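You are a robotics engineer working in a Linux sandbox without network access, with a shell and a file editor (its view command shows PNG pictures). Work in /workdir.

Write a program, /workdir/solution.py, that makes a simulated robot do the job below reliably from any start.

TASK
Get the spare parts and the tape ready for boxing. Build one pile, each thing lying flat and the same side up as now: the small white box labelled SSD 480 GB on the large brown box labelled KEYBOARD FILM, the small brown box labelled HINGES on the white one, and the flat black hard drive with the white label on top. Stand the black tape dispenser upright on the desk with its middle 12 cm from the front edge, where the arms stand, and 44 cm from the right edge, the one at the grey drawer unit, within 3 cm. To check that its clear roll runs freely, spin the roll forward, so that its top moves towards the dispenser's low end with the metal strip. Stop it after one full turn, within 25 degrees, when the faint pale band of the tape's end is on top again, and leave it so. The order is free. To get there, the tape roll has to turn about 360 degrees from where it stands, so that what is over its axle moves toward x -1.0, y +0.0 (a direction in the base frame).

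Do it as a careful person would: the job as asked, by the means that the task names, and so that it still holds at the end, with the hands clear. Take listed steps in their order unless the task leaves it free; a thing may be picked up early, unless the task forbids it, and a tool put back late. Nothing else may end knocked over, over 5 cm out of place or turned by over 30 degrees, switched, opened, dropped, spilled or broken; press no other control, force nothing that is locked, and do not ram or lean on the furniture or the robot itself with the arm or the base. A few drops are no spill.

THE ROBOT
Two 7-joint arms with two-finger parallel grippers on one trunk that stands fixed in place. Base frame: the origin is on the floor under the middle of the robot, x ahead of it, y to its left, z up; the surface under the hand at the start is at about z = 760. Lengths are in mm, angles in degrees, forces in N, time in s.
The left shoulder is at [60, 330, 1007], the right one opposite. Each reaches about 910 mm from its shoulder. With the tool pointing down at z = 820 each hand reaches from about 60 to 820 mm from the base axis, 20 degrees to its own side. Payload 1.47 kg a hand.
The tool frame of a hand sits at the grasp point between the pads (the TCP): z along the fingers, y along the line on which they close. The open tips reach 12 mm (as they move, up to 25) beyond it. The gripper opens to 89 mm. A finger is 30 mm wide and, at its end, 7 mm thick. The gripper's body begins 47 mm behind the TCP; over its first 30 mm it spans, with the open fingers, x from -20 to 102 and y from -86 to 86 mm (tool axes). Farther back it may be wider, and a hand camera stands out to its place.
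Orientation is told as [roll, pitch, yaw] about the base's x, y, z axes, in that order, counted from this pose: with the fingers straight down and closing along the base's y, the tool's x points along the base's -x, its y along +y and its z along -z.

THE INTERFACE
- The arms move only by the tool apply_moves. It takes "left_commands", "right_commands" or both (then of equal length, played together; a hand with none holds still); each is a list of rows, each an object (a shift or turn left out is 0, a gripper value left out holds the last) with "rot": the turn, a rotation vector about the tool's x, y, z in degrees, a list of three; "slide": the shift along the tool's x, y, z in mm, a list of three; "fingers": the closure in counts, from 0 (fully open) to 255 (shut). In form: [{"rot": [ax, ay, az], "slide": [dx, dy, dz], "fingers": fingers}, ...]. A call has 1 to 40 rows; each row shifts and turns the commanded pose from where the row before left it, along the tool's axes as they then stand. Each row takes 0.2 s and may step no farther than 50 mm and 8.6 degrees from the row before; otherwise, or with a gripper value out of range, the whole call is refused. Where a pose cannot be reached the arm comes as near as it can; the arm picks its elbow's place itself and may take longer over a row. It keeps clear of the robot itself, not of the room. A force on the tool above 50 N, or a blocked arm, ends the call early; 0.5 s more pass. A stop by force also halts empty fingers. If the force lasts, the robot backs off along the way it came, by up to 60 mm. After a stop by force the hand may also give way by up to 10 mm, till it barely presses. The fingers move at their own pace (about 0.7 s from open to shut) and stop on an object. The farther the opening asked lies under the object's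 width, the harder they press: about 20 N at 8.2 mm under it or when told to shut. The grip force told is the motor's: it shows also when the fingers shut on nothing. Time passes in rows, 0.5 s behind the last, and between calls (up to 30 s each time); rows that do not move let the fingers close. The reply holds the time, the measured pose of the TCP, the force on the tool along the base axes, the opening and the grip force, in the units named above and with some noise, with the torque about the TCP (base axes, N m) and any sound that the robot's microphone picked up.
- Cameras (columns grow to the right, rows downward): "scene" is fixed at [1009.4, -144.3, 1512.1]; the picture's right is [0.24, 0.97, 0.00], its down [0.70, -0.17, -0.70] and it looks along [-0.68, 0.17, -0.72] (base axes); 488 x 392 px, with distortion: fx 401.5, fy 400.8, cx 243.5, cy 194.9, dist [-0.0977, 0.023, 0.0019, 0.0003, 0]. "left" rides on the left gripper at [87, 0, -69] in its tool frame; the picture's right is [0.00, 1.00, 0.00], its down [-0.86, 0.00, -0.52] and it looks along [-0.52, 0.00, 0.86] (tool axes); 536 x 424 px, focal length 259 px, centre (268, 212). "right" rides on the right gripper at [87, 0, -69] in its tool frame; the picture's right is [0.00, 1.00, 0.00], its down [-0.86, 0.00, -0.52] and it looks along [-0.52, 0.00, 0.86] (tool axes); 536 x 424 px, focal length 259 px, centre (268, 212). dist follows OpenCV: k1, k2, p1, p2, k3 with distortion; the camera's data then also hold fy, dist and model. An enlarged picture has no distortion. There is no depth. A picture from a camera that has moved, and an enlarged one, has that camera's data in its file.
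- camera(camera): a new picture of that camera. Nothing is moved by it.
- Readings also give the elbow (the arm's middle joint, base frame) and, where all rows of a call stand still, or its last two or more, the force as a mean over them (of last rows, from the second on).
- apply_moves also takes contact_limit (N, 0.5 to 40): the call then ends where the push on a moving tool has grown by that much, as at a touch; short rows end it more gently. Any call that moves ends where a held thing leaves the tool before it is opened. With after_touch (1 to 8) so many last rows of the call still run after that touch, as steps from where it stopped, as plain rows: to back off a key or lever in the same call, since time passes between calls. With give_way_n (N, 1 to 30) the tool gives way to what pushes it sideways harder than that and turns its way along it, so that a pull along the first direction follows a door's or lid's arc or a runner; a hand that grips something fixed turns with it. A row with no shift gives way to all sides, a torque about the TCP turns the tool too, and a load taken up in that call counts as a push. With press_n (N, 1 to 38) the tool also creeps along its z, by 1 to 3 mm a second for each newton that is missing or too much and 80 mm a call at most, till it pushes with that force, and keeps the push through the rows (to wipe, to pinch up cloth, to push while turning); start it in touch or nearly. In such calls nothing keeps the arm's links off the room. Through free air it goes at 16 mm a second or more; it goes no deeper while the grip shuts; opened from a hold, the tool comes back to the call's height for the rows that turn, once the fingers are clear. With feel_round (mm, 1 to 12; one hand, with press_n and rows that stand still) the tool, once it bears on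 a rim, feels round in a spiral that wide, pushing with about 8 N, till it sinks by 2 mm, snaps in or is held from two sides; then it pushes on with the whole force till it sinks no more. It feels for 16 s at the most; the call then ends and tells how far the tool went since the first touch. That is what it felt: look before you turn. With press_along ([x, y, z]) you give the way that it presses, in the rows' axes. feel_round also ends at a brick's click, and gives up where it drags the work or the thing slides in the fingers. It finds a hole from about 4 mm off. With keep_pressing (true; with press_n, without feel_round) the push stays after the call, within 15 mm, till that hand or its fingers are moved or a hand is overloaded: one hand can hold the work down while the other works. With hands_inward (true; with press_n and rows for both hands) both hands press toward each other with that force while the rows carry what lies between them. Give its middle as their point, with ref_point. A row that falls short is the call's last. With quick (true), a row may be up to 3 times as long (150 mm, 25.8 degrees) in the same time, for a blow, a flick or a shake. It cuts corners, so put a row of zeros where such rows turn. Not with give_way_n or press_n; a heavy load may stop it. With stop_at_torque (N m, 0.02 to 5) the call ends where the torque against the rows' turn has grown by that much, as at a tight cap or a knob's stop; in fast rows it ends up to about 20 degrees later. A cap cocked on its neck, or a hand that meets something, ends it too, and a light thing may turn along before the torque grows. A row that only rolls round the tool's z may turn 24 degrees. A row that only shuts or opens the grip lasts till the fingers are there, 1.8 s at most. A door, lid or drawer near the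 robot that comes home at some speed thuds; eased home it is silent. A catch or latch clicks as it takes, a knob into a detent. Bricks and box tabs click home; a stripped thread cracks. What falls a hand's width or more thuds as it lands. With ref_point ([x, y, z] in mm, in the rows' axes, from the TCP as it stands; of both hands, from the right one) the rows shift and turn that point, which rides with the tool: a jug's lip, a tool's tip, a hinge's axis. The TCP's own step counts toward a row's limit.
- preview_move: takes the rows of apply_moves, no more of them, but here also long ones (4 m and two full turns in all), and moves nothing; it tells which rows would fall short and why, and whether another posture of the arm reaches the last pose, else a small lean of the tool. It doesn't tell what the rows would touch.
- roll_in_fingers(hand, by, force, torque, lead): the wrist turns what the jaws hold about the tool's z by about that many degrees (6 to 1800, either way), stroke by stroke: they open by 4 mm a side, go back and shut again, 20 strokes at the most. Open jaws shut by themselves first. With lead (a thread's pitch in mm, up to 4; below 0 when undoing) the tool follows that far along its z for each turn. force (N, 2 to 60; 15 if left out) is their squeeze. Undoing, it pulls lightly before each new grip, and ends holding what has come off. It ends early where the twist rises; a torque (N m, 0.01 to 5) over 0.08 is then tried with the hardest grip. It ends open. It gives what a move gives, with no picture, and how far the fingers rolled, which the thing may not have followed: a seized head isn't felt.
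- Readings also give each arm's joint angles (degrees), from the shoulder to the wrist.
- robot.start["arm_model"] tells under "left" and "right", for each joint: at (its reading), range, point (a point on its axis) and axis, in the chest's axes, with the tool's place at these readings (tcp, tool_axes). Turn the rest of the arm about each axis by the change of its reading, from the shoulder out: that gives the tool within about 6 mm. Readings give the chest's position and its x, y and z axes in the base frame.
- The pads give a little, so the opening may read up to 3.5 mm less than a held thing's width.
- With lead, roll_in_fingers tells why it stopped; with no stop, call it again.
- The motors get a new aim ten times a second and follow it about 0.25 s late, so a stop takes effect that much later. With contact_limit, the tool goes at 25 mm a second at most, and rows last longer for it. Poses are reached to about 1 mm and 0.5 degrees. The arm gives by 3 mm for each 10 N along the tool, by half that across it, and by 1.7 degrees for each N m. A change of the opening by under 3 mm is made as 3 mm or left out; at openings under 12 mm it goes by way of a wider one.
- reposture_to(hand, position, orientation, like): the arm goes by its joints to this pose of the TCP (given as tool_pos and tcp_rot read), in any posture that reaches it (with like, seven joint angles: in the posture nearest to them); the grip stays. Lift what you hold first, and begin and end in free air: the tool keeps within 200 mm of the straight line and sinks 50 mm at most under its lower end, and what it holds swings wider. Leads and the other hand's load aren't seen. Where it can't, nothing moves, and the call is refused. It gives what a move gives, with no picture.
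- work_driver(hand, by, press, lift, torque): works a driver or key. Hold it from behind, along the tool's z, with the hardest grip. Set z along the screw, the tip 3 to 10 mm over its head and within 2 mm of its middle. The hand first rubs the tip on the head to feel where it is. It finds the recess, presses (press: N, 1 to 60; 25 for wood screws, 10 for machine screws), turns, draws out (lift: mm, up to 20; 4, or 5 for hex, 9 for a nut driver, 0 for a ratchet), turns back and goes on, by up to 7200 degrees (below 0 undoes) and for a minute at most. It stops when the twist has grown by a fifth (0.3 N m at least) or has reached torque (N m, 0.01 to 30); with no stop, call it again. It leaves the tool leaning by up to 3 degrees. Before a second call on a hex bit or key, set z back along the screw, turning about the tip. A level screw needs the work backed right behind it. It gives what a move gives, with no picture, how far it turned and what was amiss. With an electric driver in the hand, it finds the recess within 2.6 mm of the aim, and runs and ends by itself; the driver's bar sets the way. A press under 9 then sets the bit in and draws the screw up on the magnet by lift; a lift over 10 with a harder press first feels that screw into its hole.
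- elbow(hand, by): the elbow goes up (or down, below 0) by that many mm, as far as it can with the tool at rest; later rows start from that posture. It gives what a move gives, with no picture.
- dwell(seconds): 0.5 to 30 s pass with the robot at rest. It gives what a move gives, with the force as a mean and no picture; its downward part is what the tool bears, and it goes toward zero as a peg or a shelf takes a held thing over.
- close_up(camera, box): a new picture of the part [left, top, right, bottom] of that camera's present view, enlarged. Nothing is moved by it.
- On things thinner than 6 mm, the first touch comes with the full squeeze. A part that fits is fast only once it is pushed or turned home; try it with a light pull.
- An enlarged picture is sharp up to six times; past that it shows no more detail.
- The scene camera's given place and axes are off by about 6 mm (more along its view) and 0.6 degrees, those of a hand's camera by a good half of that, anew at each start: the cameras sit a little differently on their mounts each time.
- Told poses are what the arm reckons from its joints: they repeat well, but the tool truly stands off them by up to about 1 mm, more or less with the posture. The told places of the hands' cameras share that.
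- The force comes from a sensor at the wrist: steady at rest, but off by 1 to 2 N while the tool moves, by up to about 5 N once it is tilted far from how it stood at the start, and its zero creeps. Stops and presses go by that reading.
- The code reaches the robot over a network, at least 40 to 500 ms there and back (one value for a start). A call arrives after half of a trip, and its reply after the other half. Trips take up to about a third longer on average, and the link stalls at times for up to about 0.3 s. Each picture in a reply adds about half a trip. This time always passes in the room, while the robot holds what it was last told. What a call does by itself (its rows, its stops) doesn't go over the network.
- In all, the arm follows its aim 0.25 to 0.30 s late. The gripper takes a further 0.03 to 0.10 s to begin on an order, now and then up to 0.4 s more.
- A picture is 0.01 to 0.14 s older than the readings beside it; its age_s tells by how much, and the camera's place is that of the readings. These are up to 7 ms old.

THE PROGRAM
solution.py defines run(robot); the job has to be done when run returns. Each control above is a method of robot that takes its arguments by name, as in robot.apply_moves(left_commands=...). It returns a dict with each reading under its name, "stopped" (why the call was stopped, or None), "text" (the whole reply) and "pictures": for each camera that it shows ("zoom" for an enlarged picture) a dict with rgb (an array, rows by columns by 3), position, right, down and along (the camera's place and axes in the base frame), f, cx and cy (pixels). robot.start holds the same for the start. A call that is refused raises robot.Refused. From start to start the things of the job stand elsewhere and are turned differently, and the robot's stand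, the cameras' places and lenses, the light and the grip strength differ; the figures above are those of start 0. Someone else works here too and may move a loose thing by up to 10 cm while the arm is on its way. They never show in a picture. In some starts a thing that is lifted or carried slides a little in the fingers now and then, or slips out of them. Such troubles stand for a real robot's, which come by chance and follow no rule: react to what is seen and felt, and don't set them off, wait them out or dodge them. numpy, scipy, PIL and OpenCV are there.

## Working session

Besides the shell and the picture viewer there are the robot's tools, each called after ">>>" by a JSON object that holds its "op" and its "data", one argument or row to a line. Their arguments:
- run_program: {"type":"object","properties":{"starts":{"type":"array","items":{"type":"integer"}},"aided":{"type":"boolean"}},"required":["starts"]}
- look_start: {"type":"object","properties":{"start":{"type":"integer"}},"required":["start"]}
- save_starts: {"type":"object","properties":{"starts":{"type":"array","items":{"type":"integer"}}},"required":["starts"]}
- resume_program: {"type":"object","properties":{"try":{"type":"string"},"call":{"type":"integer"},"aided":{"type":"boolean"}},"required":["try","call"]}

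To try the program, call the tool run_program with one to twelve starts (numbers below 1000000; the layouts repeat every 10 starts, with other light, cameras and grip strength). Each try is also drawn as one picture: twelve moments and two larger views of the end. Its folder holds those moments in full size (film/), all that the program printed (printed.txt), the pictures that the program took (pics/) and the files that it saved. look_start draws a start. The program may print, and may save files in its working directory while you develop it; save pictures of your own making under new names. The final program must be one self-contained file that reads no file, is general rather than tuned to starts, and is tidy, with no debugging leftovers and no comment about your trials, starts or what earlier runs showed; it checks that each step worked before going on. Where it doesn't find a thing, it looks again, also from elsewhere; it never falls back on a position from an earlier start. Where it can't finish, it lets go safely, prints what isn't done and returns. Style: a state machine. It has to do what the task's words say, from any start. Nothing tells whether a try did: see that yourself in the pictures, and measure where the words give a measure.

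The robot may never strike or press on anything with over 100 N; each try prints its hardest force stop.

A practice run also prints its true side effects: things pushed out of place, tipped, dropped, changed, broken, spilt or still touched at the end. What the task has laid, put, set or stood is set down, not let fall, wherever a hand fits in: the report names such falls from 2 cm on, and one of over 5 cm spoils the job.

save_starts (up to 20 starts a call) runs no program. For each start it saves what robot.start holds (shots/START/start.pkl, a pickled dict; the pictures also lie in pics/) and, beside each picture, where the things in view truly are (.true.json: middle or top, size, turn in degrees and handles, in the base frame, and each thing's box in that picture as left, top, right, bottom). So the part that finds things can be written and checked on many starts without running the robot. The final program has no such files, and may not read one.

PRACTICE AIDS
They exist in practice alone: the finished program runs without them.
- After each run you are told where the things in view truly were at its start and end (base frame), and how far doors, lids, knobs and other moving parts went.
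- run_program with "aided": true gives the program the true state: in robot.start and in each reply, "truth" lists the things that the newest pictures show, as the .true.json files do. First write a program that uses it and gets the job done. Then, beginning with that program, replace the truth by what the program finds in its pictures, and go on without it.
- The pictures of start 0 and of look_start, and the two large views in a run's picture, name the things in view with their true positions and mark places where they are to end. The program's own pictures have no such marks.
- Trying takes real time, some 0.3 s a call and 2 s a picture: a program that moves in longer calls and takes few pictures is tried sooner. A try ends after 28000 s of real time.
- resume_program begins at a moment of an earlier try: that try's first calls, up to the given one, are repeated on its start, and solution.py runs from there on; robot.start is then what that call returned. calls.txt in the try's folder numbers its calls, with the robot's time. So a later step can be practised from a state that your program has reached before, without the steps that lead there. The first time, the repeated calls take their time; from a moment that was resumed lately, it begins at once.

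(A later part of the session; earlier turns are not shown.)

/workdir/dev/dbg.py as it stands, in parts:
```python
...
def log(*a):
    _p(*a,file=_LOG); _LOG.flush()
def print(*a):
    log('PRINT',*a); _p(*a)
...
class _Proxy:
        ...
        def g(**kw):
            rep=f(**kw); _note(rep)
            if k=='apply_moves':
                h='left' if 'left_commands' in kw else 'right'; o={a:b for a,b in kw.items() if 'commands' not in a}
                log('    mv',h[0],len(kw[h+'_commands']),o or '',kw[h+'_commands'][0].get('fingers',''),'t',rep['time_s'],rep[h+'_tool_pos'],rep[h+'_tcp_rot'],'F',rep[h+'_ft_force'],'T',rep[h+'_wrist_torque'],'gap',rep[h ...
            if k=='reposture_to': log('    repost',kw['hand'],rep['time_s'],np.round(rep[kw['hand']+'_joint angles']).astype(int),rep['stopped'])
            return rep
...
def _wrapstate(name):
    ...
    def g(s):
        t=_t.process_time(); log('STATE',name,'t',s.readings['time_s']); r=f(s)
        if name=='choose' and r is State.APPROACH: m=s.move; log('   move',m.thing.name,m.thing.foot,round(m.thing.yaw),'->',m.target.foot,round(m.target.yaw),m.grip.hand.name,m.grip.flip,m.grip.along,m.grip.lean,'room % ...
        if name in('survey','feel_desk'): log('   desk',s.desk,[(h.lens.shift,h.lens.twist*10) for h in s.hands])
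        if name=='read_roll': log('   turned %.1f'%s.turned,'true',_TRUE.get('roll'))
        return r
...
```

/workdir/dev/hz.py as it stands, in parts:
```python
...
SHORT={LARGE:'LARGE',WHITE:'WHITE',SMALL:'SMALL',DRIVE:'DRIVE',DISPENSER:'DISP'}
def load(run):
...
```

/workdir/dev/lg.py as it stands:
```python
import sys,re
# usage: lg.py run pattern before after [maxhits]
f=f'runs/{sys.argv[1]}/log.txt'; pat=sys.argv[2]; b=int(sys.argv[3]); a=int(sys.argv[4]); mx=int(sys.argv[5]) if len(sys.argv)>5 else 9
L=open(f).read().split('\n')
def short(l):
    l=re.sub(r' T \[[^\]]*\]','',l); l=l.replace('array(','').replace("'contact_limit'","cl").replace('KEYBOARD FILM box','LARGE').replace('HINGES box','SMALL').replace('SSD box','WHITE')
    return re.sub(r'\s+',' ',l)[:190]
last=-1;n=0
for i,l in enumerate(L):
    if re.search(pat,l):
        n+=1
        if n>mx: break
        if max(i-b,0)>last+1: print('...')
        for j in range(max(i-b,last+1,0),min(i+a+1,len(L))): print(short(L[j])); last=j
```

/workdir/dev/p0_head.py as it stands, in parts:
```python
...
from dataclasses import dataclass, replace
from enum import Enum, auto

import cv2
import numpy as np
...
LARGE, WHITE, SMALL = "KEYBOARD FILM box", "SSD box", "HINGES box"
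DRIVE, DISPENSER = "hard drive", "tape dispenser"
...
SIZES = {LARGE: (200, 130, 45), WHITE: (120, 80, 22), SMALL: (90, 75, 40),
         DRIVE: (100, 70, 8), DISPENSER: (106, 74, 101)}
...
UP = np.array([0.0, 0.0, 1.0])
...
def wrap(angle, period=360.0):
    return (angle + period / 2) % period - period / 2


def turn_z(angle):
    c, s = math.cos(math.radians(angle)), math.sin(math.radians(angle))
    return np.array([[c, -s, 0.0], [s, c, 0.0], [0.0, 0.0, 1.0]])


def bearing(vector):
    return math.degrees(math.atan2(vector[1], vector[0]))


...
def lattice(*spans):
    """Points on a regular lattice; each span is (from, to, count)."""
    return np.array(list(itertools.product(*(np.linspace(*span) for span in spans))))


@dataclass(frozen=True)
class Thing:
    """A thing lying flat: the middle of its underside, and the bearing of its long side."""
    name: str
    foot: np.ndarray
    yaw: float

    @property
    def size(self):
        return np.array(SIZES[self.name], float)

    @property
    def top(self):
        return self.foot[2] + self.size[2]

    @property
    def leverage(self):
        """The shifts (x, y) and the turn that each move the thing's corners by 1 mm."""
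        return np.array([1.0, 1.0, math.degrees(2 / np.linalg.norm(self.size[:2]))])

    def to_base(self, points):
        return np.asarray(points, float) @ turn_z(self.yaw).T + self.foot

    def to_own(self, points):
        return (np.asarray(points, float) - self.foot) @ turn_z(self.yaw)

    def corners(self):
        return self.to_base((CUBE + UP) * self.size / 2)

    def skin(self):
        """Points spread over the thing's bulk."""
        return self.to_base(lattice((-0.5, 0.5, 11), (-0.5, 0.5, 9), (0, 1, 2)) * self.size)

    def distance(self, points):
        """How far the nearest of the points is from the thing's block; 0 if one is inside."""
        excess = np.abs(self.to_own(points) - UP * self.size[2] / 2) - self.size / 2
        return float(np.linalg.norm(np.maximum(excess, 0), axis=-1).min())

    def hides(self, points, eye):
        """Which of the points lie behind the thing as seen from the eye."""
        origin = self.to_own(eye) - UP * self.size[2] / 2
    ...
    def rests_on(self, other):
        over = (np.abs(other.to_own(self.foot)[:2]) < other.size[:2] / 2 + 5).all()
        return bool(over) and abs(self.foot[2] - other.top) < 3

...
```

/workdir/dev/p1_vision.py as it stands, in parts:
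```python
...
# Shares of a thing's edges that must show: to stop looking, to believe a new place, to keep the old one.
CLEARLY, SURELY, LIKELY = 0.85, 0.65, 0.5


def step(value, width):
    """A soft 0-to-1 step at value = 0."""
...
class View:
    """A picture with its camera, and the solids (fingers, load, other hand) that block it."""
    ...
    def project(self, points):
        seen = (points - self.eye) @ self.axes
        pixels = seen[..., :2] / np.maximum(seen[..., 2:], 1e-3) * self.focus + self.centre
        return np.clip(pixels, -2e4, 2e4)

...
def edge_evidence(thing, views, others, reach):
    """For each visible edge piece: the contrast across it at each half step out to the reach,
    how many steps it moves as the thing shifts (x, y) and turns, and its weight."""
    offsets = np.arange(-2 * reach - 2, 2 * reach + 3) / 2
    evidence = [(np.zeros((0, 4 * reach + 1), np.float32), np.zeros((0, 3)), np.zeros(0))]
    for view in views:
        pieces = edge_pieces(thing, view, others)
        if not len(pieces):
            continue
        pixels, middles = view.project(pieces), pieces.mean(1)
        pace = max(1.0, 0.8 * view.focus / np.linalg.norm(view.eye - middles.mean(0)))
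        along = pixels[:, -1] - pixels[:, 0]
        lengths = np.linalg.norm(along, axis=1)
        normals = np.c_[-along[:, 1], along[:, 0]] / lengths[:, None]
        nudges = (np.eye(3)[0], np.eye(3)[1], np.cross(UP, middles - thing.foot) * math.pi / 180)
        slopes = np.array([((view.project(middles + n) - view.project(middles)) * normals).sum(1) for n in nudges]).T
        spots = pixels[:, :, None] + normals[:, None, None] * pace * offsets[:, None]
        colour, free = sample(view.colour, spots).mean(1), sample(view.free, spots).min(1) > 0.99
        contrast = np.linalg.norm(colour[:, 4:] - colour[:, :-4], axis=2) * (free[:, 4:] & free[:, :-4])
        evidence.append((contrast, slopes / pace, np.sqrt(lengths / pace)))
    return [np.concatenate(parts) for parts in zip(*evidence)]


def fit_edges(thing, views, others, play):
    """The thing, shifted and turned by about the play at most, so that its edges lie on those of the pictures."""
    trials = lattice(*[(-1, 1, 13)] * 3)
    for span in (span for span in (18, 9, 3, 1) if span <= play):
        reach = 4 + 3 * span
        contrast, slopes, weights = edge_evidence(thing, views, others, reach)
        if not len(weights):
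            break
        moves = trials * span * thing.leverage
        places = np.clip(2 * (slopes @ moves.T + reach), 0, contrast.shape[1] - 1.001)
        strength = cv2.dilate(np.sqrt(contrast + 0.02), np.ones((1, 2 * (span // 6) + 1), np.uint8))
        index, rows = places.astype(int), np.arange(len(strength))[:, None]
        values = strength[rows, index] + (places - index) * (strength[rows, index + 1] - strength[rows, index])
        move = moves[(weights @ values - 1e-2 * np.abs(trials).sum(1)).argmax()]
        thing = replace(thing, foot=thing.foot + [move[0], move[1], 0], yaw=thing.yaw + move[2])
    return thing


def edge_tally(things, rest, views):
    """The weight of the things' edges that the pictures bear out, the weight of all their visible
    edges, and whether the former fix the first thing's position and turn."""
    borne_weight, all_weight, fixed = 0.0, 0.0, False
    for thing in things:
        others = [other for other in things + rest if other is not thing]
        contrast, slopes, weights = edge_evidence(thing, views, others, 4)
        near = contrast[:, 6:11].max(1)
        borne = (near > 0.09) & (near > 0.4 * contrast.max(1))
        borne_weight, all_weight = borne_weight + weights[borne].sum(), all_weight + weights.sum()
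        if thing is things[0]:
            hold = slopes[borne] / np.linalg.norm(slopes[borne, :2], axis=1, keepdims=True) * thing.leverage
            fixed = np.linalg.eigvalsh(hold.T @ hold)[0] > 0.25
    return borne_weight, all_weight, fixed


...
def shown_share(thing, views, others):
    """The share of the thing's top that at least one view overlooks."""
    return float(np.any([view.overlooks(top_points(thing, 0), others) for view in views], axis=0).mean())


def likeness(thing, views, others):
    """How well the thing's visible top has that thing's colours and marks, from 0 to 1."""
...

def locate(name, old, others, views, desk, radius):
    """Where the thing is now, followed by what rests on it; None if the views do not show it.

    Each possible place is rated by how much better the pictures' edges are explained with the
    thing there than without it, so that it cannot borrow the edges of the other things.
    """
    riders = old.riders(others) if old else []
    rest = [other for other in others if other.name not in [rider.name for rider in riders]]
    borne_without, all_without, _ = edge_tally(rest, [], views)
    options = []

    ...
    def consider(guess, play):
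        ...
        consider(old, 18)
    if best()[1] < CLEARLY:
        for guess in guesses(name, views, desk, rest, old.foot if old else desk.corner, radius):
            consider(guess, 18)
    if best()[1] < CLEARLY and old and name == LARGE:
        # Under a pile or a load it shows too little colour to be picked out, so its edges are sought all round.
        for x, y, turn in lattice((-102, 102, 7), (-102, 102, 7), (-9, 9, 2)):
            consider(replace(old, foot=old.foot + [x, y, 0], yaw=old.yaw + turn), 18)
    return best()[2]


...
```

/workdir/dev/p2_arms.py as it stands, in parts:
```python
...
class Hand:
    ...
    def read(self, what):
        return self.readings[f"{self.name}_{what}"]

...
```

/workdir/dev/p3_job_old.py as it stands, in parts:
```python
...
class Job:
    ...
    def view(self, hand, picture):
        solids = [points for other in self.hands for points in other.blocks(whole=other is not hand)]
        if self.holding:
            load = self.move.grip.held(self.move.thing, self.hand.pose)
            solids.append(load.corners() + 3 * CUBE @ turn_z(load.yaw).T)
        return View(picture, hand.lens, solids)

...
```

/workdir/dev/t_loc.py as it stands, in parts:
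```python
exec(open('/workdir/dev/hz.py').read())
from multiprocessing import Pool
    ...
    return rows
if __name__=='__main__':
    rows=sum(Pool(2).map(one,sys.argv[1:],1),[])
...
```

```bash
cd /workdir; grep -h FAULT runs/011_start5*/log.txt | cut -c1-160; for s in 50 54 57; do echo == $s; python3 dev/lg.py 011_start$s 'FAULT' 0 40 1 | grep -v " mv " | cut -c1-170 | head -24; done; ls runs/011_start50/film
```

```text
FAULT SSD box edge KEYBOARD FILM box d 25 true (array([436., 113., 771.]), -174.0, 0)
FAULT SSD box edge KEYBOARD FILM box d 6 true (array([576.,  70., 792.]), -170.0, 36)
FAULT SSD box edge KEYBOARD FILM box d 2 true (array([554., 131., 801.]), 68.0, 26)
FAULT SSD box edge KEYBOARD FILM box d 34 true (array([584., 290., 771.]), -41.0, 0)
FAULT HINGES box edge SSD box d 11 true (array([588., 211., 780.]), -169.0, 180)
FAULT hard drive edge KEYBOARD FILM box d 35 true (array([539., -91., 764.]), 142.0, 0)
FAULT SSD box edge KEYBOARD FILM box d 32 true (array([582., 111., 814.]), -64.0, 2)
FAULT SSD box edge KEYBOARD FILM box d 29 true (array([621., 149., 795.]), 153.0, 25)
FAULT HINGES box edge SSD box d 19 true (array([585.,  29., 807.]), 174.0, 50)
FAULT SSD box edge KEYBOARD FILM box d 14 true (array([610., 162., 800.]), -16.0, 25)
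FAULT SSD box edge KEYBOARD FILM box d 27 true (array([555., 259., 771.]), -8.0, 0)
FAULT SSD box edge KEYBOARD FILM box d 44 true (array([575., 212., 771.]), 88.0, 0)
FAULT HINGES box edge KEYBOARD FILM box d 7 true (array([447.,  85., 797.]), 78.0, 90)
FAULT SSD box edge KEYBOARD FILM box d 11 true (array([645., 181., 798.]), 93.0, 28)
FAULT HINGES box edge KEYBOARD FILM box d 31 true (array([607., 189., 804.]), 60.0, 39)
== 50
...
FAULT WHITE edge LARGE d 25 true ([436., 113., 771.]), -174.0, 0)
PRINT CARRY: injected slip
STATE recover t 84.3
 locate LARGE [442.3 -0.3 760.2] 11 err [-0.7 0.7 0.7] 0.6 share 0.96 shift 1 views 2 # 14 cpu 0.1
 locate WHITE [435.1 113. 760.2] 6 err [-0.9 -0. 0.2] 0.2 share 1.00 shift 23 views 2 # 14 cpu 0.1
STATE choose t 91.5
 move hard drive [ 423.5 -326.2 760.2] -9 -> [ 442.2 -486.5 760.2] 0 right 180 0.0 0 room 58.5 cpu 0.5
STATE approach t 91.5
 locate hard drive [ 422.5 -325.7 760.2] -10 err [-0.5 0.3 0.2] 0.9 share 1.00 shift 1 views 1 # 15 cpu 0.0
 locate hard drive [ 422. -324.7 760.2] -11 err [-1. 1.3 0.2] 0.4 share 0.90 shift 1 views 1 # 16 cpu 0.0
STATE grasp t 103.6
STATE carry t 109.1
 TRUE moved hard drive ([ 423., -325., 764.]), 169.0, 0) -> ([ 423., -325., 789.]), 169.0, 0)
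 TRUE moved hard drive ([ 423., -325., 789.]), 169.0, 0) -> ([ 431., -381., 764.]), 173.0, 0)
PRINT CARRY: the right hand was stopped: stopped in row 7 (right hand): the held thing left the tool; the commanded pose is now the measured one
STATE recover t 112.5
 locate hard drive [ 430.5 -380.8 760.2] -4 err [-0.5 0.2 0.2] 3.2 share 0.98 shift 61 views 2 # 18 cpu 0.4
STATE choose t 120.1
 move tape dispenser [ 586.5 -174.8 760.2] 0 -> [ 471.5 -296.4 760.2] 0 right 180 0.0 0 room 78.8 cpu 0.0
STATE approach t 120.1
== 54
...
FAULT WHITE edge LARGE d 32 true ([582., 111., 814.]), -64.0, 2)
PRINT CARRY: injected slip
STATE recover t 90.5
 locate SMALL None views 2 # 14 cpu 1.0
 locate WHITE None views 2 # 14 cpu 0.6
STATE choose t 98.2
STATE survey t 98.2
 locate LARGE [548.2 -31.8 760.5] 83 err [ 0.2 -1.8 1. ] -0.0 share 0.89 shift 2 views 8 # 22 cpu 0.1
 locate tape dispenser [ 697.7 -231.3 760.5] 0 err [ 0.7 -1.3 1. ] 0.0 share 0.99 shift 1 views 8 # 22 cpu 0.2
 locate hard drive [ 538.2 -221.8 760.5] 66 err [ 1.2 -1.8 0.5] 0.5 share 1.00 shift 0 views 8 # 22 cpu 0.1
 locate SMALL [587.7 182.7 760.5] -35 err [-0.3 0.7 0.5] -0.0 share 0.66 shift 2 views 8 # 22 cpu 1.9
 locate WHITE None views 8 # 22 cpu 1.4
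== 57
...
FAULT WHITE edge LARGE d 27 true ([555., 259., 771.]), -8.0, 0)
PRINT CARRY: injected slip
STATE recover t 83.4
 locate LARGE [588. 119.2 760.2] -19 err [-0. 0.2 0.7] 0.0 share 0.98 shift 0 views 2 # 14 cpu 0.1
 locate WHITE [555. 258.2 760.2] -8 err [-0. -0.8 0.2] 0.4 share 1.00 shift 34 views 2 # 14 cpu 0.7
STATE choose t 90.4
 move tape dispenser [ 593. -185.8 760.2] 0 -> [ 471.3 -249. 760.2] 0 right 180 0.0 0 room 97.8 cpu 0.0
STATE approach t 90.4
 locate tape dispenser [ 593. -185.3 760.2] -0 err [-0. 0.7 0.7] -0.4 share 1.00 shift 0 views 1 # 15 cpu 0.6
 locate tape dispenser [ 593. -185.4 760.2] -0 err [-0. 0.6 0.7] 0.0 share 0.97 shift 0 views 1 # 16 cpu 0.7
STATE grasp t 102.5
STATE carry t 107.3
 TRUE moved tape dispenser ([ 593., -186., 810.]), 0.0, 0) -> ([ 592., -186., 836.]), 0.0, 0)
 TRUE moved tape dispenser ([ 592., -186., 836.]), 0.0, 0) -> ([ 470., -249., 844.]), 0.0, 0)
STATE set_down t 111.2
 TRUE moved tape dispenser ([ 470., -249., 844.]), 0.0, 0) -> ([ 471., -249., 818.]), 0.0, 0)
 TRUE moved tape dispenser ([ 471., -249., 818.]), 0.0, 0) -> ([ 471., -249., 810.]), 0.0, 0)
STATE check_place t 118.1
 locate tape dispenser [ 470.8 -249. 760.2] -0 err [-0.2 0. 0.7] -0.1 share 0.98 shift 0 views 2 # 18 cpu 0.1
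00_0s.png
01_19s.png
02_38s.png
03_66s.png
04_83s.png
05_100s.png
06_128s.png
07_153s.png
08_180s.png
09_212s.png
10_250s.png
11_279s.png
```

```bash
cd /workdir; cat dev/hz.py; cat > dev/shw.py <<'E'
import sys,pickle,numpy as np,cv2
# shw.py OUT COLS run:idx ...
ims=[]
for a in sys.argv[3:]:
    r,i=a.split(':'); v=pickle.load(open(f'runs/{r}/views.pkl','rb'))['views'][int(i)]
    im=cv2.resize(np.array(v[0]['rgb'])[...,::-1],(536,424)).copy(); cv2.putText(im,a,(5,15),0,0.5,(0,0,255),1); ims.append(im)
c=int(sys.argv[2]); ims+= [ims[0]*0]*(-len(ims)%c)
cv2.imwrite(sys.argv[1],np.vstack([np.hstack(ims[i:i+c]) for i in range(0,len(ims),c)]))
E
for s in 51 52 53 54 55 56 58 59; do echo $s; python3 dev/lg.py 011_start$s 'FAULT' 0 14 3 | grep -E "FAULT|locate" | cut -c1-130; done
```

```text
"""offline harness: load a run's views with truth"""
import pickle,re,sys,numpy as np
exec(open('/workdir/dev/p0_head.py').read()+open('/workdir/dev/p1_vision.py').read())
np.set_printoptions(suppress=True,precision=1,linewidth=200)
SHORT={LARGE:'LARGE',WHITE:'WHITE',SMALL:'SMALL',DRIVE:'DRIVE',DISPENSER:'DISP'}
def load(run):
    d=pickle.load(open(f'/workdir/runs/{run}/views.pkl','rb'))
    L={}
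    for k,v in d['lenses'].items():
        L[k]=Lens(); vars(L[k]).update(v)
    m=re.findall(r'corner=array\(\[([^\]]*)\]\), yaw=([-\d.e]+)',open(f'/workdir/runs/{run}/log.txt').read())[-1]
    desk=Desk(np.array([float(x) for x in m[0].split(',')]),float(m[1]))
    out=[]
    for p,l,s,t in d['views']:
        th={}; 
        for n,v in t.items():
            if n=='roll': continue
            c,y,tilt=v; z=c[2]-SIZES[n][2]/2-760
            lv=min((0,45,67,107),key=lambda a:abs(a-z))
            if abs(lv-z)<2 and tilt<2: th[n]=Thing(n,np.array([c[0],c[1],desk.z+lv]),y)
        out.append((p,L[l],s,th))
    return desk,out,d
def err(a,b): return a.apart(b),abs(a.foot[2]-b.foot[2]),abs(wrap(a.yaw-b.yaw,360 if a.name==DISPENSER else 180))
51
FAULT WHITE edge LARGE d 6 true ([576., 70., 792.]), -170.0, 36)
 locate LARGE [592.8 -29.3 760.3] 10 err [-0.2 0.7 0.8] 0.3 share 0.87 shift 0 views 2 # 14 cpu 0.1
 locate WHITE [575.8 70.7 760.3] 11 err [ -0.2 0.7 -20.7] 1.2 share 0.68 shift 30 views 2 # 14 cpu 0.7
52
FAULT WHITE edge LARGE d 2 true ([554., 131., 801.]), 68.0, 26)
 locate LARGE [583.4 -2.2 760.3] -88 err [-0.6 -0.2 0.8] -0.3 share 0.83 shift 0 views 2 # 14 cpu 3.9
 locate SMALL [447.9 81.8 760.3] -68 err [-0.1 -0.2 0.3] 0.6 share 0.91 shift 0 views 2 # 14 cpu 0.1
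 locate WHITE None views 2 # 14 cpu 0.8
53
FAULT WHITE edge LARGE d 34 true ([584., 290., 771.]), -41.0, 0)
 locate SMALL [432.4 143.6 760.2] -82 err [ 0.4 -0.4 0.2] -0.2 share 0.98 shift 0 views 2 # 14 cpu 0.0
 locate WHITE [584.4 288.6 760.2] -41 err [ 0.4 -1.4 0.2] 0.2 share 1.00 shift 72 views 2 # 14 cpu 0.7
FAULT SMALL edge WHITE d 11 true ([588., 211., 780.]), -169.0, 180)
 locate LARGE [597.9 24.6 760.2] -8 err [ 0.9 -1.4 0.7] -0.7 share 0.96 shift 2 views 2 # 38 cpu 0.0
 locate SMALL [587.9 209.1 760.2] 11 err [-0.1 -1.9 0.2] 0.0 share 1.00 shift 130 views 2 # 38 cpu 0.9
 locate WHITE [597.5 24.6 805.2] -7 err [ 0.5 -1.4 0.2] -0.3 share 1.00 shift 1 views 2 # 38 cpu 0.0
FAULT hard drive edge LARGE d 35 true ([539., -91., 764.]), 142.0, 0)
 locate LARGE [594.9 25.1 760.2] -8 err [-2.1 -0.9 0.7] 0.3 share 0.82 shift 2 views 2 # 60 cpu 3.6
 locate hard drive [536.9 -91.4 760.2] -39 err [-2.1 -0.4 0.2] -0.8 share 1.00 shift 27 views 2 # 60 cpu 1.3
 locate SMALL [595.4 24.6 827.2] -7 err [-0.6 -0.4 0.2] -0.3 share 0.96 shift 2 views 2 # 60 cpu 0.1
54
FAULT WHITE edge LARGE d 32 true ([582., 111., 814.]), -64.0, 2)
 locate SMALL None views 2 # 14 cpu 1.0
 locate WHITE None views 2 # 14 cpu 0.6
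55
FAULT WHITE edge LARGE d 29 true ([621., 149., 795.]), 153.0, 25)
 locate SMALL [519.5 76.8 760.2] 47 err [ 0.5 -0.2 0.2] -0.5 share 0.93 shift 2 views 2 # 14 cpu 0.1
 locate WHITE [620. 139.8 760.2] -35 err [ -1. -9.2 -23.8] -7.8 share 0.66 shift 17 views 2 # 14 cpu 0.8
FAULT SMALL edge WHITE d 19 true ([585., 29., 807.]), 174.0, 50)
 locate LARGE [693.3 25.5 760.2] 67 err [ 0.3 -0.5 0.7] -0.2 share 0.88 shift 1 views 2 # 48 cpu 0.0
 locate hard drive [ 549.8 -199. 760.2] 75 err [-0.2 -0. 0.2] 0.1 share 1.00 shift 1 views 2 # 48 cpu 0.1
 locate SMALL None views 2 # 48 cpu 1.3
 locate WHITE [696. 22.8 805.2] 339 err [ 0. -0.2 0.2] -0.2 share 1.00 shift 4 views 2 # 48 cpu 0.0
56
FAULT WHITE edge LARGE d 14 true ([610., 162., 800.]), -16.0, 25)
 locate LARGE [600.8 29.5 760.5] 36 err [-0.2 -0.5 1. ] 0.5 share 0.89 shift 0 views 2 # 14 cpu 0.0
 locate SMALL [466.3 219.3 760.5] 40 err [ 1.3 -0.7 0.5] -0.6 share 0.95 shift 1 views 2 # 14 cpu 0.0
 locate WHITE None views 2 # 14 cpu 0.6
58
FAULT WHITE edge LARGE d 44 true ([575., 212., 771.]), 88.0, 0)
 locate LARGE [578.5 49.7 760.1] -90 err [-1.5 -0.3 0.6] 0.0 share 0.98 shift 0 views 2 # 14 cpu 0.0
 locate WHITE [573.7 211.2 760.1] 88 err [-1.3 -0.8 0.1] -0.0 share 1.00 shift 18 views 2 # 14 cpu 0.0
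FAULT SMALL edge LARGE d 7 true ([447., 85., 797.]), 78.0, 90)
 locate LARGE [578.2 49.5 760.1] -90 err [-1.8 -0.5 0.6] -0.1 share 0.96 shift 1 views 2 # 28 cpu 0.0
 locate SMALL None views 2 # 28 cpu 1.0
 locate WHITE [576.8 49.7 805.1] 90 err [-2.2 -0.3 0.1] -0.5 share 0.91 shift 0 views 2 # 28 cpu 0.0
59
FAULT WHITE edge LARGE d 11 true ([645., 181., 798.]), 93.0, 28)
 locate LARGE [642.1 43.9 760.4] -87 err [0.1 0.9 0.9] -0.1 share 0.83 shift 0 views 2 # 14 cpu 2.9
 locate WHITE [635.1 187.9 760.4] -92 err [ -6.9 -1.1 -23.6] -5.4 share 0.68 shift 35 views 2 # 14 cpu 0.8
FAULT SMALL edge LARGE d 31 true ([607., 189., 804.]), 60.0, 39)
 locate hard drive [493.1 53.9 760.4] 83 err [1.1 0.9 0.4] 0.6 share 0.93 shift 1 views 2 # 38 cpu 0.1
 locate SMALL None views 2 # 38 cpu 1.0
```

```bash
cd /workdir; python3 dev/shw.py /tmp/a.png 3 011_start51:13 011_start56:14 011_start53:37 011_start55:47 011_start55:48 011_start58:27 011_start59:37 011_start59:38 011_start53:60
```

```text
(no output)
```

View /tmp/a.png

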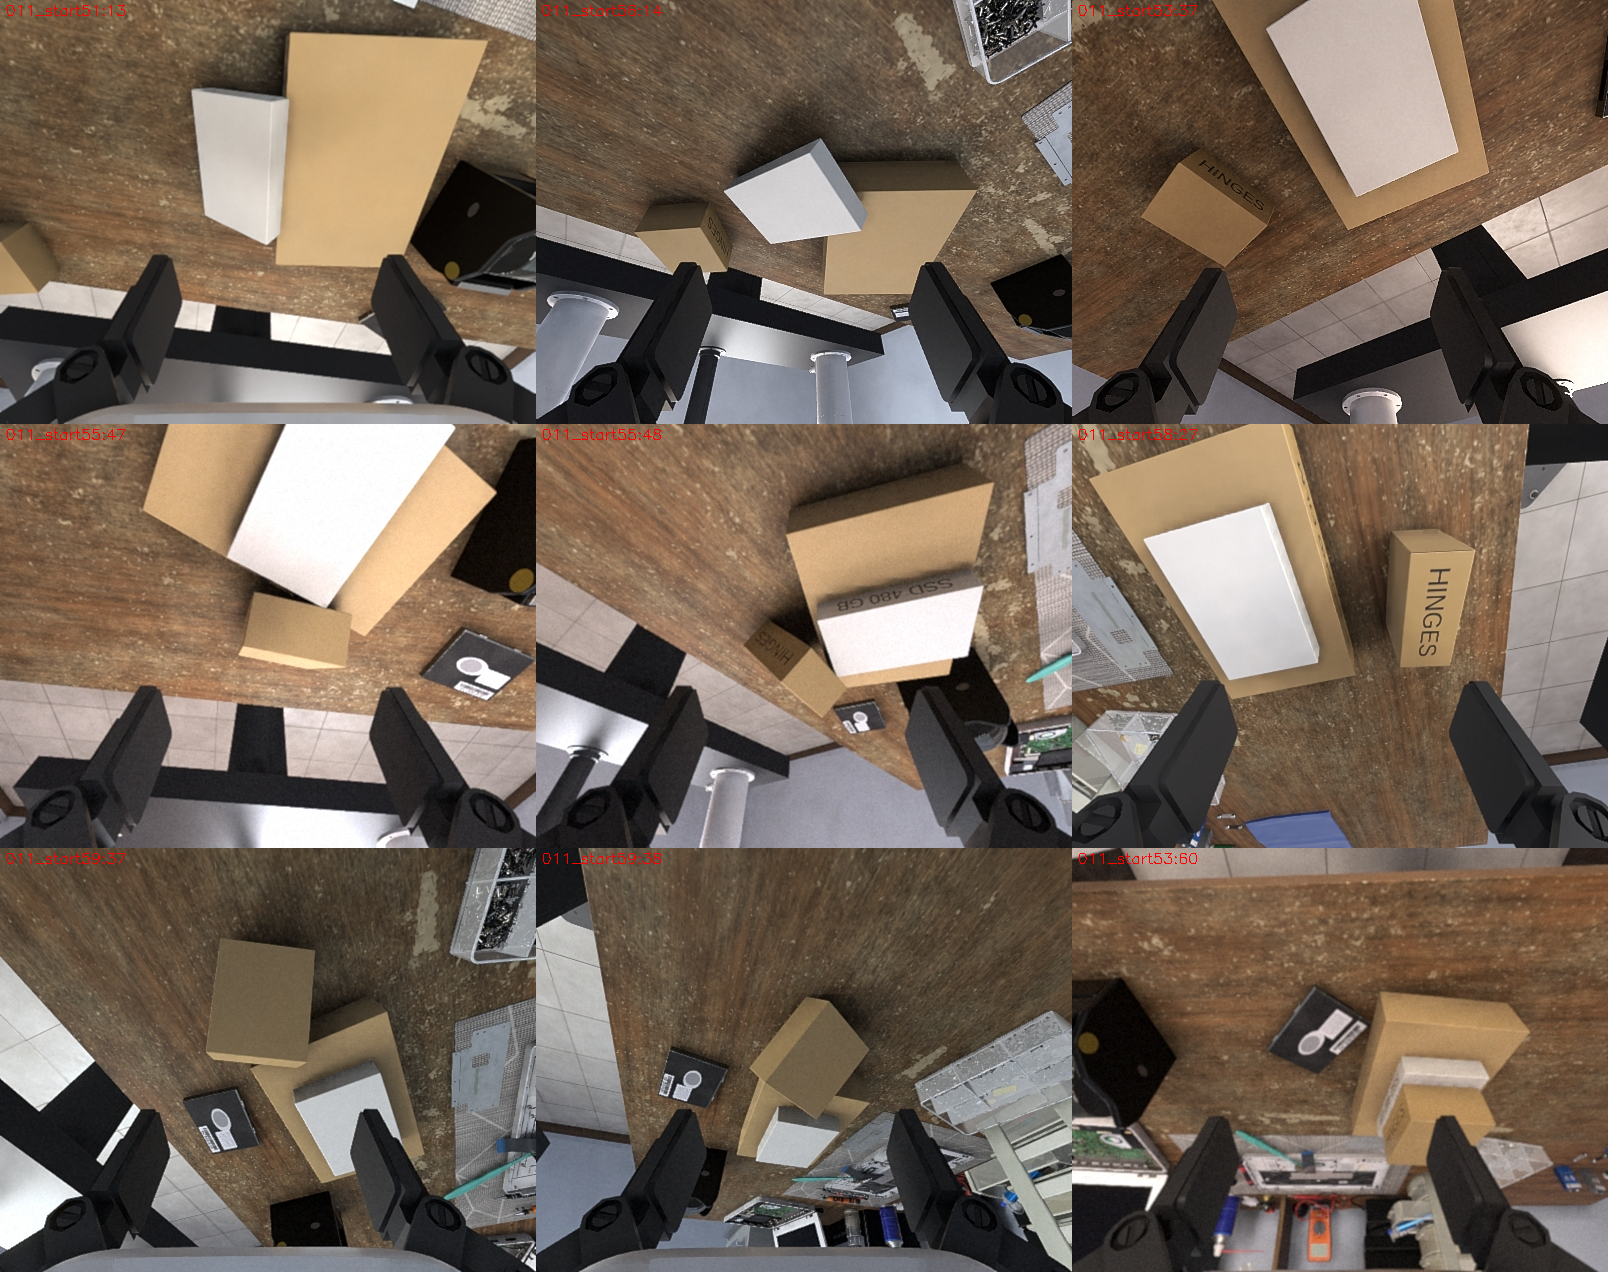

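```bash
cd /workdir; mkdir -p dev/bak1; cp dev/p[0-3]_{head,vision,arms,job}.py dev/bak1/ 2>/dev/null; rm -f dev/p1_vision_old.py dev/p3_job_old.py; ls dev/bak1
python3 - <<'E'
import pickle
d=pickle.load(open('shots/0/start.pkl','rb')) if __import__('os').path.exists('shots/0/start.pkl') else None
import glob
d=d or pickle.load(open(glob.glob('shots/*/start.pkl')[0],'rb'))
print(d['arm_model']['left']['range'])
E
python3 - <<'E'
p='/workdir/dev/p0_head.py'; s=open(p).read()
s=s.replace("from enum import Enum, auto\n","from enum import Enum, auto\nfrom functools import cached_property\n")
s=s.replace('''def bearing(vector):''','''def tipping(tilt):
    """The rotation by a tilt, which is a level rotation vector (x, y)."""
    return cv2.Rodrigues(np.radians([*tilt, 0.0]))[0]


def bearing(vector):''')
old=s[s.index('@dataclass(frozen=True)\nclass Thing'):s.index('    def corners(self):')]
new='''@dataclass(frozen=True)
class Thing:
    """A thing: the middle of its underside, the bearing of its long side, and its tilt if it has tumbled."""
    name: str
    foot: np.ndarray
    yaw: float
    tilt: tuple = (0.0, 0.0)

    @property
    def size(self):
        return np.array(SIZES[self.name], float)

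    @property
    def flat(self):
        return not any(self.tilt)

    @cached_property
    def axes(self):
        return tipping(self.tilt) @ turn_z(self.yaw)

    @cached_property
    def top(self):
        return self.corners()[:, 2].max()

    @property
    def leverage(self):
        """The changes of x, y and yaw, and unless it is flat of z and tilt, that each move its corners by 1 mm."""
        turn = math.degrees(2 / np.linalg.norm(self.size[:2]))
        return np.array([1.0, 1.0, turn] if self.flat else [1.0, 1.0, turn, 1.0, turn, turn])

    def changed(self, change):
        x, y, yaw, z, *tilt = np.r_[change, np.zeros(6 - len(change))]
        return Thing(self.name, self.foot + [x, y, z], self.yaw + yaw, tuple(np.add(self.tilt, tilt)))

    def laid(self, z):
        return Thing(self.name, np.append(self.foot[:2], z), self.yaw)

    def to_base(self, points):
        return np.asarray(points, float) @ self.axes.T + self.foot

    def to_own(self, points):
        return (np.asarray(points, float) - self.foot) @ self.axes

'''
s=s.replace(old,new)
s=s.replace("        return bool(over) and abs(self.foot[2] - other.top) < 3","        return self.flat and other.flat and bool(over) and abs(self.foot[2] - other.top) < 3")
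open(p,'w').write(s)

p='/workdir/dev/p1_vision.py'; s=open(p).read()
s=s.replace('''    how many steps it moves as the thing shifts (x, y) and turns, and its weight."""
    offsets = np.arange(-2 * reach - 2, 2 * reach + 3) / 2
    evidence = [(np.zeros((0, 4 * reach + 1), np.float32), np.zeros((0, 3)), np.zeros(0))]
''','''    how many steps it moves with each change of the thing's pose, and its weight."""
    offsets = np.arange(-2 * reach - 2, 2 * reach + 3) / 2
    nudged = [thing.changed(change) for change in np.diag(thing.leverage)]
    evidence = [(np.zeros((0, 4 * reach + 1), np.float32), np.zeros((0, len(nudged))), np.zeros(0))]
''')
s=s.replace('''        nudges = (np.eye(3)[0], np.eye(3)[1], np.cross(UP, middles - thing.foot) * math.pi / 180)
        slopes = np.array([((view.project(middles + n) - view.project(middles)) * normals).sum(1) for n in nudges]).T
''','''        moved = view.project(np.array([other.to_base(thing.to_own(middles)) for other in nudged]))
        slopes = ((moved - view.project(middles)) * normals).sum(2).T
''')
old=s[s.index('def fit_edges'):s.index('def edge_tally')]
new='''def fit_edges(thing, views, others, play):
    """The thing, moved by about the play at most, so that its edges lie on those of the pictures."""
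    trials = FLAT_TRIALS if thing.flat else TUMBLED_TRIALS
    for span in (span for span in ((18, 9, 3, 1) if thing.flat else (12, 9, 6, 4, 3, 2, 1)) if span <= play):
        reach = 4 + 3 * span
        contrast, slopes, weights = edge_evidence(thing, views, others, reach)
        if not len(weights):
            break
        places = np.clip(2 * (span * slopes @ trials.T + reach), 0, contrast.shape[1] - 1.001)
        blur = span // 6 if thing.flat else span // 2
        strength = cv2.dilate(np.sqrt(contrast + 0.02), np.ones((1, 2 * blur + 1), np.uint8))
        index, rows = places.astype(int), np.arange(len(strength))[:, None]
        values = strength[rows, index] + (places - index) * (strength[rows, index + 1] - strength[rows, index])
        best = trials[(weights @ values - 1e-2 * np.abs(trials).sum(1)).argmax()]
        thing = thing.changed(span * best * thing.leverage)
    return thing


'''
s=s.replace(old,new)
s=s.replace('''            hold = slopes[borne] / np.linalg.norm(slopes[borne, :2], axis=1, keepdims=True) * thing.leverage
''','''            hold = slopes[borne, :3] / np.linalg.norm(slopes[borne, :2], axis=1, keepdims=True)
''')
s=s.replace('''CLEARLY, SURELY, LIKELY = 0.85, 0.65, 0.5
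''','''CLEARLY, SURELY, LIKELY = 0.85, 0.65, 0.5
# The changes of a pose that are tried in one round of fitting.
FLAT_TRIALS, TUMBLED_TRIALS = lattice(*[(-1, 1, 13)] * 3), lattice(*[(-1, 1, 3)] * 6)
''')
s=s.replace('''def locate(name, old, others, views, desk, radius):
    """Where the thing is now, followed by what rests on it; None if the views do not show it.
''','''def leaning_guesses(fallen, others, desk):
    """Rough poses in which a thing that came down about here may lean on one of the others."""
    for x, y, turn in lattice((-90, 90, 9), (-90, 90, 9), (-80, 80, 9)):
        guess = fallen.laid(desk.z).changed([x, y, turn])
        for other in others:
            own = other.to_own(guess.foot)[:2]
            away = other.axes[:, :2] @ (own - np.clip(own, -other.size[:2] / 2, other.size[:2] / 2))
            if 0 < np.linalg.norm(away) < guess.size[0] / 2 and other.foot[2] < desk.z + 3:
                guess = replace(guess, tilt=tuple(np.cross(UP, away)[:2] * 30 / np.linalg.norm(away)))
                yield replace(guess, foot=guess.foot + UP * (desk.z - guess.corners()[:, 2].min()))
                break


def locate(name, old, others, views, desk, radius, fallen=False):
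    """Where the thing is now, followed by what rests on it; None if the views do not show it.
''')
s=s.replace('''    return best()[2]
''','''    if best()[1] < CLEARLY and fallen:
        for guess in leaning_guesses(old, rest, desk):
            consider(guess, 18)
    return best()[2]
''')
open(p,'w').write(s)
E
cat > dev/t_lean.py <<'E'
import sys,re,time
exec(open('/workdir/dev/hz.py').read())
NM={'SSD box':WHITE,'HINGES box':SMALL,'hard drive':DRIVE}
def cases(run):
    L=open(f'/workdir/runs/{run}/log.txt').read().split('\n')
    for i,l in enumerate(L):
        m=re.match(r'FAULT (SSD box|HINGES box|hard drive)',l)
        if m:
            k=next(int(re.search(r'# (\d+)',x).group(1)) for x in L[i:] if 'locate' in x)
            mv=next(x for x in L[i::-1] if ' mv ' in x); pos=np.array(eval(re.search(r't [\d.]+ (\[[^\]]*\])',mv).group(1)))
            yield NM[m.group(1)],k,pos
if __name__=='__main__':
  for run in sys.argv[1:]:
    desk,V,d=load(run)
    for name,k,pos in cases(run):
        views=[View(*V[j][:3]) for j in (k-1,k)]; th=V[k][3]; tr=d['views'][k][3][name]
        others=[t for n,t in th.items() if n!=name]
        old=Thing(name,np.array([pos[0],pos[1],desk.z]),tr[1]+25)
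        t=time.process_time(); g=locate(name,old,others,views,desk,170.,True); t=time.process_time()-t
        o='None'
        if g:
            a=g[0]; b,v,f=edge_tally(g,others,views)
            o='err %s yaw %.0f tilt %.0f low %.1f share %.2f like %.2f'%(a.to_base(UP*a.size[2]/2)-tr[0],wrap(bearing(a.axes[:,0])-tr[1],180),np.hypot(*a.tilt),a.corners()[:,2].min()-desk.z,b/v,likeness(a,views,others))
        print(run,SHORT[name],k,'true z %.0f tilt %d:'%(tr[0][2],tr[2]),o,'cpu %.1f'%t,flush=True)
E
python3 dev/t_lean.py 011_start5{0,1,2,3,4,5,6,7,8,9}
```

```text
p0_head.py
p1_vision.py
p2_arms.py
p3_job.py
[[-175.0, 175.0], [-116.0, 118.0], [-175.0, 175.0], [-3.0, 181.0], [-175.0, 175.0], [-95.0, 178.0], [-175.0, 175.0]]
011_start50 WHITE 14 true z 771 tilt 0: err [-1.   0.   0.2] yaw 0 tilt 0 low 0.0 share 1.00 like 1.00 cpu 0.1
011_start51 WHITE 14 true z 792 tilt 36: err [0.2 1.4 0.8] yaw -1 tilt 36 low 0.1 share 0.89 like 1.00 cpu 7.4
011_start52 WHITE 14 true z 800 tilt 26: err [ 0.3 -0.7  0.5] yaw -0 tilt 26 low -1.8 share 1.00 like 1.00 cpu 13.8
011_start53 WHITE 14 true z 771 tilt 0: err [ 0.4 -1.4  0.2] yaw 0 tilt 0 low 0.0 share 1.00 like 1.00 cpu 0.7
011_start53 SMALL 38 true z 780 tilt 180: err [-0.1 -1.9  0.2] yaw 0 tilt 0 low 0.0 share 1.00 like 1.00 cpu 1.2
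011_start53 DRIVE 60 true z 764 tilt 0: err [-2.1 -0.4  0.2] yaw -1 tilt 0 low 0.0 share 1.00 like 1.00 cpu 1.1
011_start54 WHITE 14 true z 814 tilt 2: err [-0.1 -0.3  2.4] yaw 1 tilt 6 low 38.2 share 0.90 like 1.00 cpu 15.1
011_start55 WHITE 14 true z 795 tilt 25: err [ 0.2 -0.1  1.6] yaw 0 tilt 24 low 1.9 share 1.00 like 1.00 cpu 12.8
011_start55 SMALL 48 true z 807 tilt 50: None cpu 6.5
011_start56 WHITE 14 true z 800 tilt 25: err [-0.3 -1.4 -0.4] yaw 0 tilt 23 low 0.5 share 1.00 like 1.00 cpu 12.1
011_start57 WHITE 14 true z 771 tilt 0: err [ 0.  -0.8  0.2] yaw 0 tilt 0 low 0.0 share 1.00 like 1.00 cpu 0.7
011_start58 WHITE 14 true z 771 tilt 0: err [-1.3 -0.7  0.1] yaw 0 tilt 0 low 0.0 share 1.00 like 1.00 cpu 0.1
011_start58 SMALL 28 true z 797 tilt 90: None cpu 7.2
011_start59 WHITE 14 true z 795 tilt 25: err [-0.7  0.6  2. ] yaw 0 tilt 25 low 0.9 share 0.85 like 1.00 cpu 11.7
011_start59 SMALL 38 true z 804 tilt 39: err [-0.3  1.8  1.4] yaw 1 tilt 40 low 0.1 share 1.00 like 1.00 cpu 7.3
```

```bash
cd /workdir; python3 - <<'E'
p='/workdir/dev/p1_vision.py'; s=open(p).read()
old=s[s.index('def leaning_guesses'):s.index('def locate')]
new='''def leaning_guesses(fallen, others, desk):
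    """Rough poses in which a thing that came down about here may lean on one of the others."""
    for x, y, turn in lattice((-90, 90, 9), (-90, 90, 9), (-80, 80, 9)):
        guess = fallen.laid(desk.z).changed([x, y, turn])
        for other in (other for other in others if other.foot[2] < desk.z + 3):
            own = other.to_own(guess.foot)[:2]
            away = other.axes[:, :2] @ (own - np.clip(own, -other.size[:2] / 2, other.size[:2] / 2))
            gap = np.linalg.norm(away)
            if 0 < gap < guess.size[0] / 2:
                for angle in (25, 50):
                    tipped = replace(guess, tilt=tuple(np.cross(UP, away)[:2] * angle / gap))
                    yield replace(tipped, foot=tipped.foot + UP * (desk.z - tipped.corners()[:, 2].min()))
                break


'''
s=s.replace(old,new)
open(p,'w').write(s)
E
python3 dev/t_lean.py 011_start55 011_start58 011_start59
```

```text
011_start55 WHITE 14 true z 795 tilt 25: err [ 0.3 -0.6  1.3] yaw 0 tilt 24 low 1.8 share 1.00 like 1.00 cpu 23.3
011_start55 SMALL 48 true z 807 tilt 50: None cpu 12.0
011_start58 WHITE 14 true z 771 tilt 0: err [-1.3 -0.7  0.1] yaw 0 tilt 0 low 0.0 share 1.00 like 1.00 cpu 0.1
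011_start58 SMALL 28 true z 797 tilt 90: None cpu 12.5
011_start59 WHITE 14 true z 795 tilt 25: err [-0.5  1.5  1.2] yaw 0 tilt 25 low -0.0 share 0.87 like 1.00 cpu 22.5
011_start59 SMALL 38 true z 804 tilt 39: err [-0.3  1.4  1.1] yaw -0 tilt 40 low -0.0 share 1.00 like 1.00 cpu 14.3
```

```bash
cd /workdir; cat > /tmp/t.py <<'E'
import sys; sys.argv=['x']
exec(open('/workdir/dev/t_lean.py').read().split("if __name__")[0])
desk,V,d=load('011_start55'); k=48; name=SMALL
views=[View(*V[j][:3]) for j in (k-1,k)]; th=V[k][3]; tr=d['views'][k][3][name]
others=[t for n,t in th.items() if n!=name]; print(tr,[(o.name,o.foot) for o in others])
old=Thing(name,np.array([620,30,desk.z]),tr[1]+25)
R=[]
for g in leaning_guesses(old,others,desk):
    if np.linalg.norm(g.to_base(UP*20)-tr[0])>40: continue
    a=fit_edges(g,views,others,18); b,v,f=edge_tally([a],others,views)
    R.append((b-v/2,a,b/v,f))
R.sort(key=lambda r:-r[0])
for gain,a,sh,f in R[:6]: print(round(gain),a.to_base(UP*20)-tr[0],round(a.yaw),np.round(a.tilt),round(sh,2),f,likeness(a,views,others),shown_share(a,views,others))
E
python3 /tmp/t.py
```

```text
(array([585.,  29., 807.]), 174.0, 50) [('SSD box', array([696. ,  23. , 805.2])), ('KEYBOARD FILM box', array([693. ,  26. , 760.2])), ('hard drive', array([ 550. , -199. ,  760.2])), ('tape dispenser', array([ 698. , -157. ,  760.2]))]
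90 [-0.  -1.9  0. ] 175 [ -7. -49.] 0.97 True 0.0 1.0
90 [-0.5 -1.4 -1. ] 175 [ -7. -49.] 0.97 True 0.0 1.0
86 [ 0.5 -1.4  0.9] 174 [ -7. -49.] 0.97 True 0.0 1.0
86 [ 0.5 -0.9  0.9] 174 [ -7. -49.] 0.97 True 0.0 1.0
86 [-0.  -0.9 -0.1] 174 [ -7. -49.] 0.97 True 0.0 1.0
85 [-0.  -1.4 -0.1] 174 [ -7. -49.] 0.97 True 0.0 1.0
```

```bash
cd /workdir; cat > /tmp/t.py <<'E'
import sys; sys.argv=['x']
exec(open('/workdir/dev/t_lean.py').read().split("if __name__")[0])
for run,k,name,rm in (('011_start58',28,SMALL,0),('011_start50',14,SMALL,0),('011_start53',38,DRIVE,0),('011_start51',14,DRIVE,0),('011_start59',38,DRIVE,0),('011_start55',48,SMALL,0),('011_start53',60,DRIVE,0)):
    desk,V,d=load(run)
    views=[View(*V[j][:3]) for j in (k-1,k)]; th=V[k][3]; tr=d['views'][k][3][name]
    others=[t for n,t in th.items() if n!=name]
    e=views[0].eye; c=(th[LARGE].foot+np.r_[e[:2],desk.z])/2
    old=Thing(name,c,10.)
    bw,aw,_=edge_tally(others,[],views)
    R=[]
    for g in leaning_guesses(old,others,desk):
        a=fit_edges(g,views,others,18); b,v,f=edge_tally([a],others,views)
        if not f: continue
        br,ar,_=edge_tally(others,[a],views); gain=b+br-bw-(v+ar-aw)/2
        R.append((gain,a,b/v,min(b/v,.5+gain/v),v))
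    R.sort(key=lambda r:-r[0]); print(run,name,tr)
    for gain,a,sh,su,v in R[:2]+sorted(R,key=lambda r:-r[3])[:2]: print('   gain',round(gain),'of',round(v),a.to_base(UP*a.size[2]/2),round(a.yaw),np.round(a.tilt),'share %.2f sure %.2f'%(sh,su),'like %.1f shown %.1f'%(likeness(a,views,others),shown_share(a,views,others)),'low %.0f'%(a.corners()[:,2].min()-desk.z),flush=True)
E
python3 /tmp/t.py
```

```text
011_start58 HINGES box (array([447.,  85., 797.]), 78.0, 90)
   gain 21 of 58 [ 643.4 -109.2  801.1] 74 [34. 16.] share 0.92 sure 0.85 like 0.0 shown 0.0 low -11
   gain 18 of 65 [652.5 -81.6 815.4] 52 [32. 16.] share 0.78 sure 0.78 like 0.0 shown 0.0 low 8
   gain 21 of 58 [ 643.4 -109.2  801.1] 74 [34. 16.] share 0.92 sure 0.85 like 0.0 shown 0.0 low -11
   gain 17 of 58 [651.8 -95.5 806.2] -27 [32. 17.] share 0.84 sure 0.80 like 0.0 shown 0.0 low -4
011_start50 HINGES box (array([499., 322., 780.]), 166.0, 0)
   gain 8 of 93 [594.7 -25.2 792.4] 0 [16.  1.] share 0.75 sure 0.59 like 0.0 shown 0.1 low 2
   gain -5 of 85 [575.7 -64.  802.5] 11 [ 3. -2.] share 0.61 sure 0.45 like 0.0 shown 0.1 low 19
   gain 8 of 93 [594.7 -25.2 792.4] 0 [16.  1.] share 0.75 sure 0.59 like 0.0 shown 0.1 low 2
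   gain -5 of 85 [575.7 -64.  802.5] 11 [ 3. -2.] share 0.61 sure 0.45 like 0.0 shown 0.1 low 19
011_start53 hard drive (array([ 481., -191.,  764.]), 75.0, 0)
   gain 28 of 43 [666.2 -75.4 780.1] -7 [39.  1.] share 0.87 sure 0.87 like 0.0 shown 0.3 low -10
   gain 21 of 91 [726.4   6.4 787. ] 98 [11. 27.] share 0.83 sure 0.73 like 0.0 shown 1.0 low -3
   gain 28 of 43 [666.2 -75.4 780.1] -7 [39.  1.] share 0.87 sure 0.87 like 0.0 shown 0.3 low -10
   gain 21 of 40 [666.4 -84.2 793.9] -7 [18. -2.] share 0.85 sure 0.85 like 0.0 shown 0.3 low 19
011_start51 hard drive (array([ 393., -190.,  764.]), -30.0, 0)
   gain 42 of 118 [603.7  64.6 785.6] 99 [-14.  -2.] share 0.75 sure 0.75 like 0.0 shown 0.7 low 9
   gain 41 of 179 [600.9  76.8 781. ] -81 [-34.   0.] share 0.68 sure 0.68 like 0.0 shown 1.0 low -13
   gain 11 of 41 [685.8 -45.8 762. ] 80 [-25.  23.] share 0.89 sure 0.76 like 0.0 shown 0.3 low -36
   gain 42 of 118 [603.7  64.6 785.6] 99 [-14.  -2.] share 0.75 sure 0.75 like 0.0 shown 0.7 low 9
011_start59 hard drive (array([492.,  53., 764.]), 262.0, 0)
   gain 42 of 196 [600.  193.1 798.3] 63 [-38.   8.] share 0.61 sure 0.61 like 0.0 shown 1.0 low -1
   gain 38 of 174 [597.1 178.4 803.5] -20 [-43. -14.] share 0.59 sure 0.59 like 0.0 shown 1.0 low -1
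   gain 16 of 81 [541.8  56.9 772.7] -83 [-2. -9.] share 0.78 sure 0.70 like 0.0 shown 0.9 low 0
   gain 11 of 58 [718.8  73.5 783.9] -42 [-5. 46.] share 0.68 sure 0.68 like 0.0 shown 0.9 low -22
011_start55 HINGES box (array([585.,  29., 807.]), 174.0, 50)
   gain 80 of 190 [584.7  27.5 806.8] -6 [ -7. -49.] share 0.97 sure 0.92 like 0.0 shown 1.0 low -2
   gain 80 of 190 [584.7  27.  806.9] -6 [ -7. -49.] share 0.97 sure 0.92 like 0.0 shown 1.0 low -2
   gain 80 of 190 [584.7  27.5 806.8] -6 [ -7. -49.] share 0.97 sure 0.92 like 0.0 shown 1.0 low -2
   gain 80 of 190 [584.7  27.  806.9] -6 [ -7. -49.] share 0.97 sure 0.92 like 0.0 shown 1.0 low -2
011_start53 hard drive (array([539., -91., 764.]), 142.0, 0)
   gain 88 of 194 [539.2 -92.9 764.3] -38 [3. 2.] share 0.95 sure 0.95 like 1.0 shown 1.0 low -4
   gain 82 of 191 [540.6 -93.1 761.8] -37 [6. 0.] share 0.93 sure 0.93 like 1.0 shown 1.0 low -8
   gain 88 of 194 [539.2 -92.9 764.3] -38 [3. 2.] share 0.95 sure 0.95 like 1.0 shown 1.0 low -4
   gain 82 of 191 [540.6 -93.1 761.8] -37 [6. 0.] share 0.93 sure 0.93 like 1.0 shown 1.0 low -8
```

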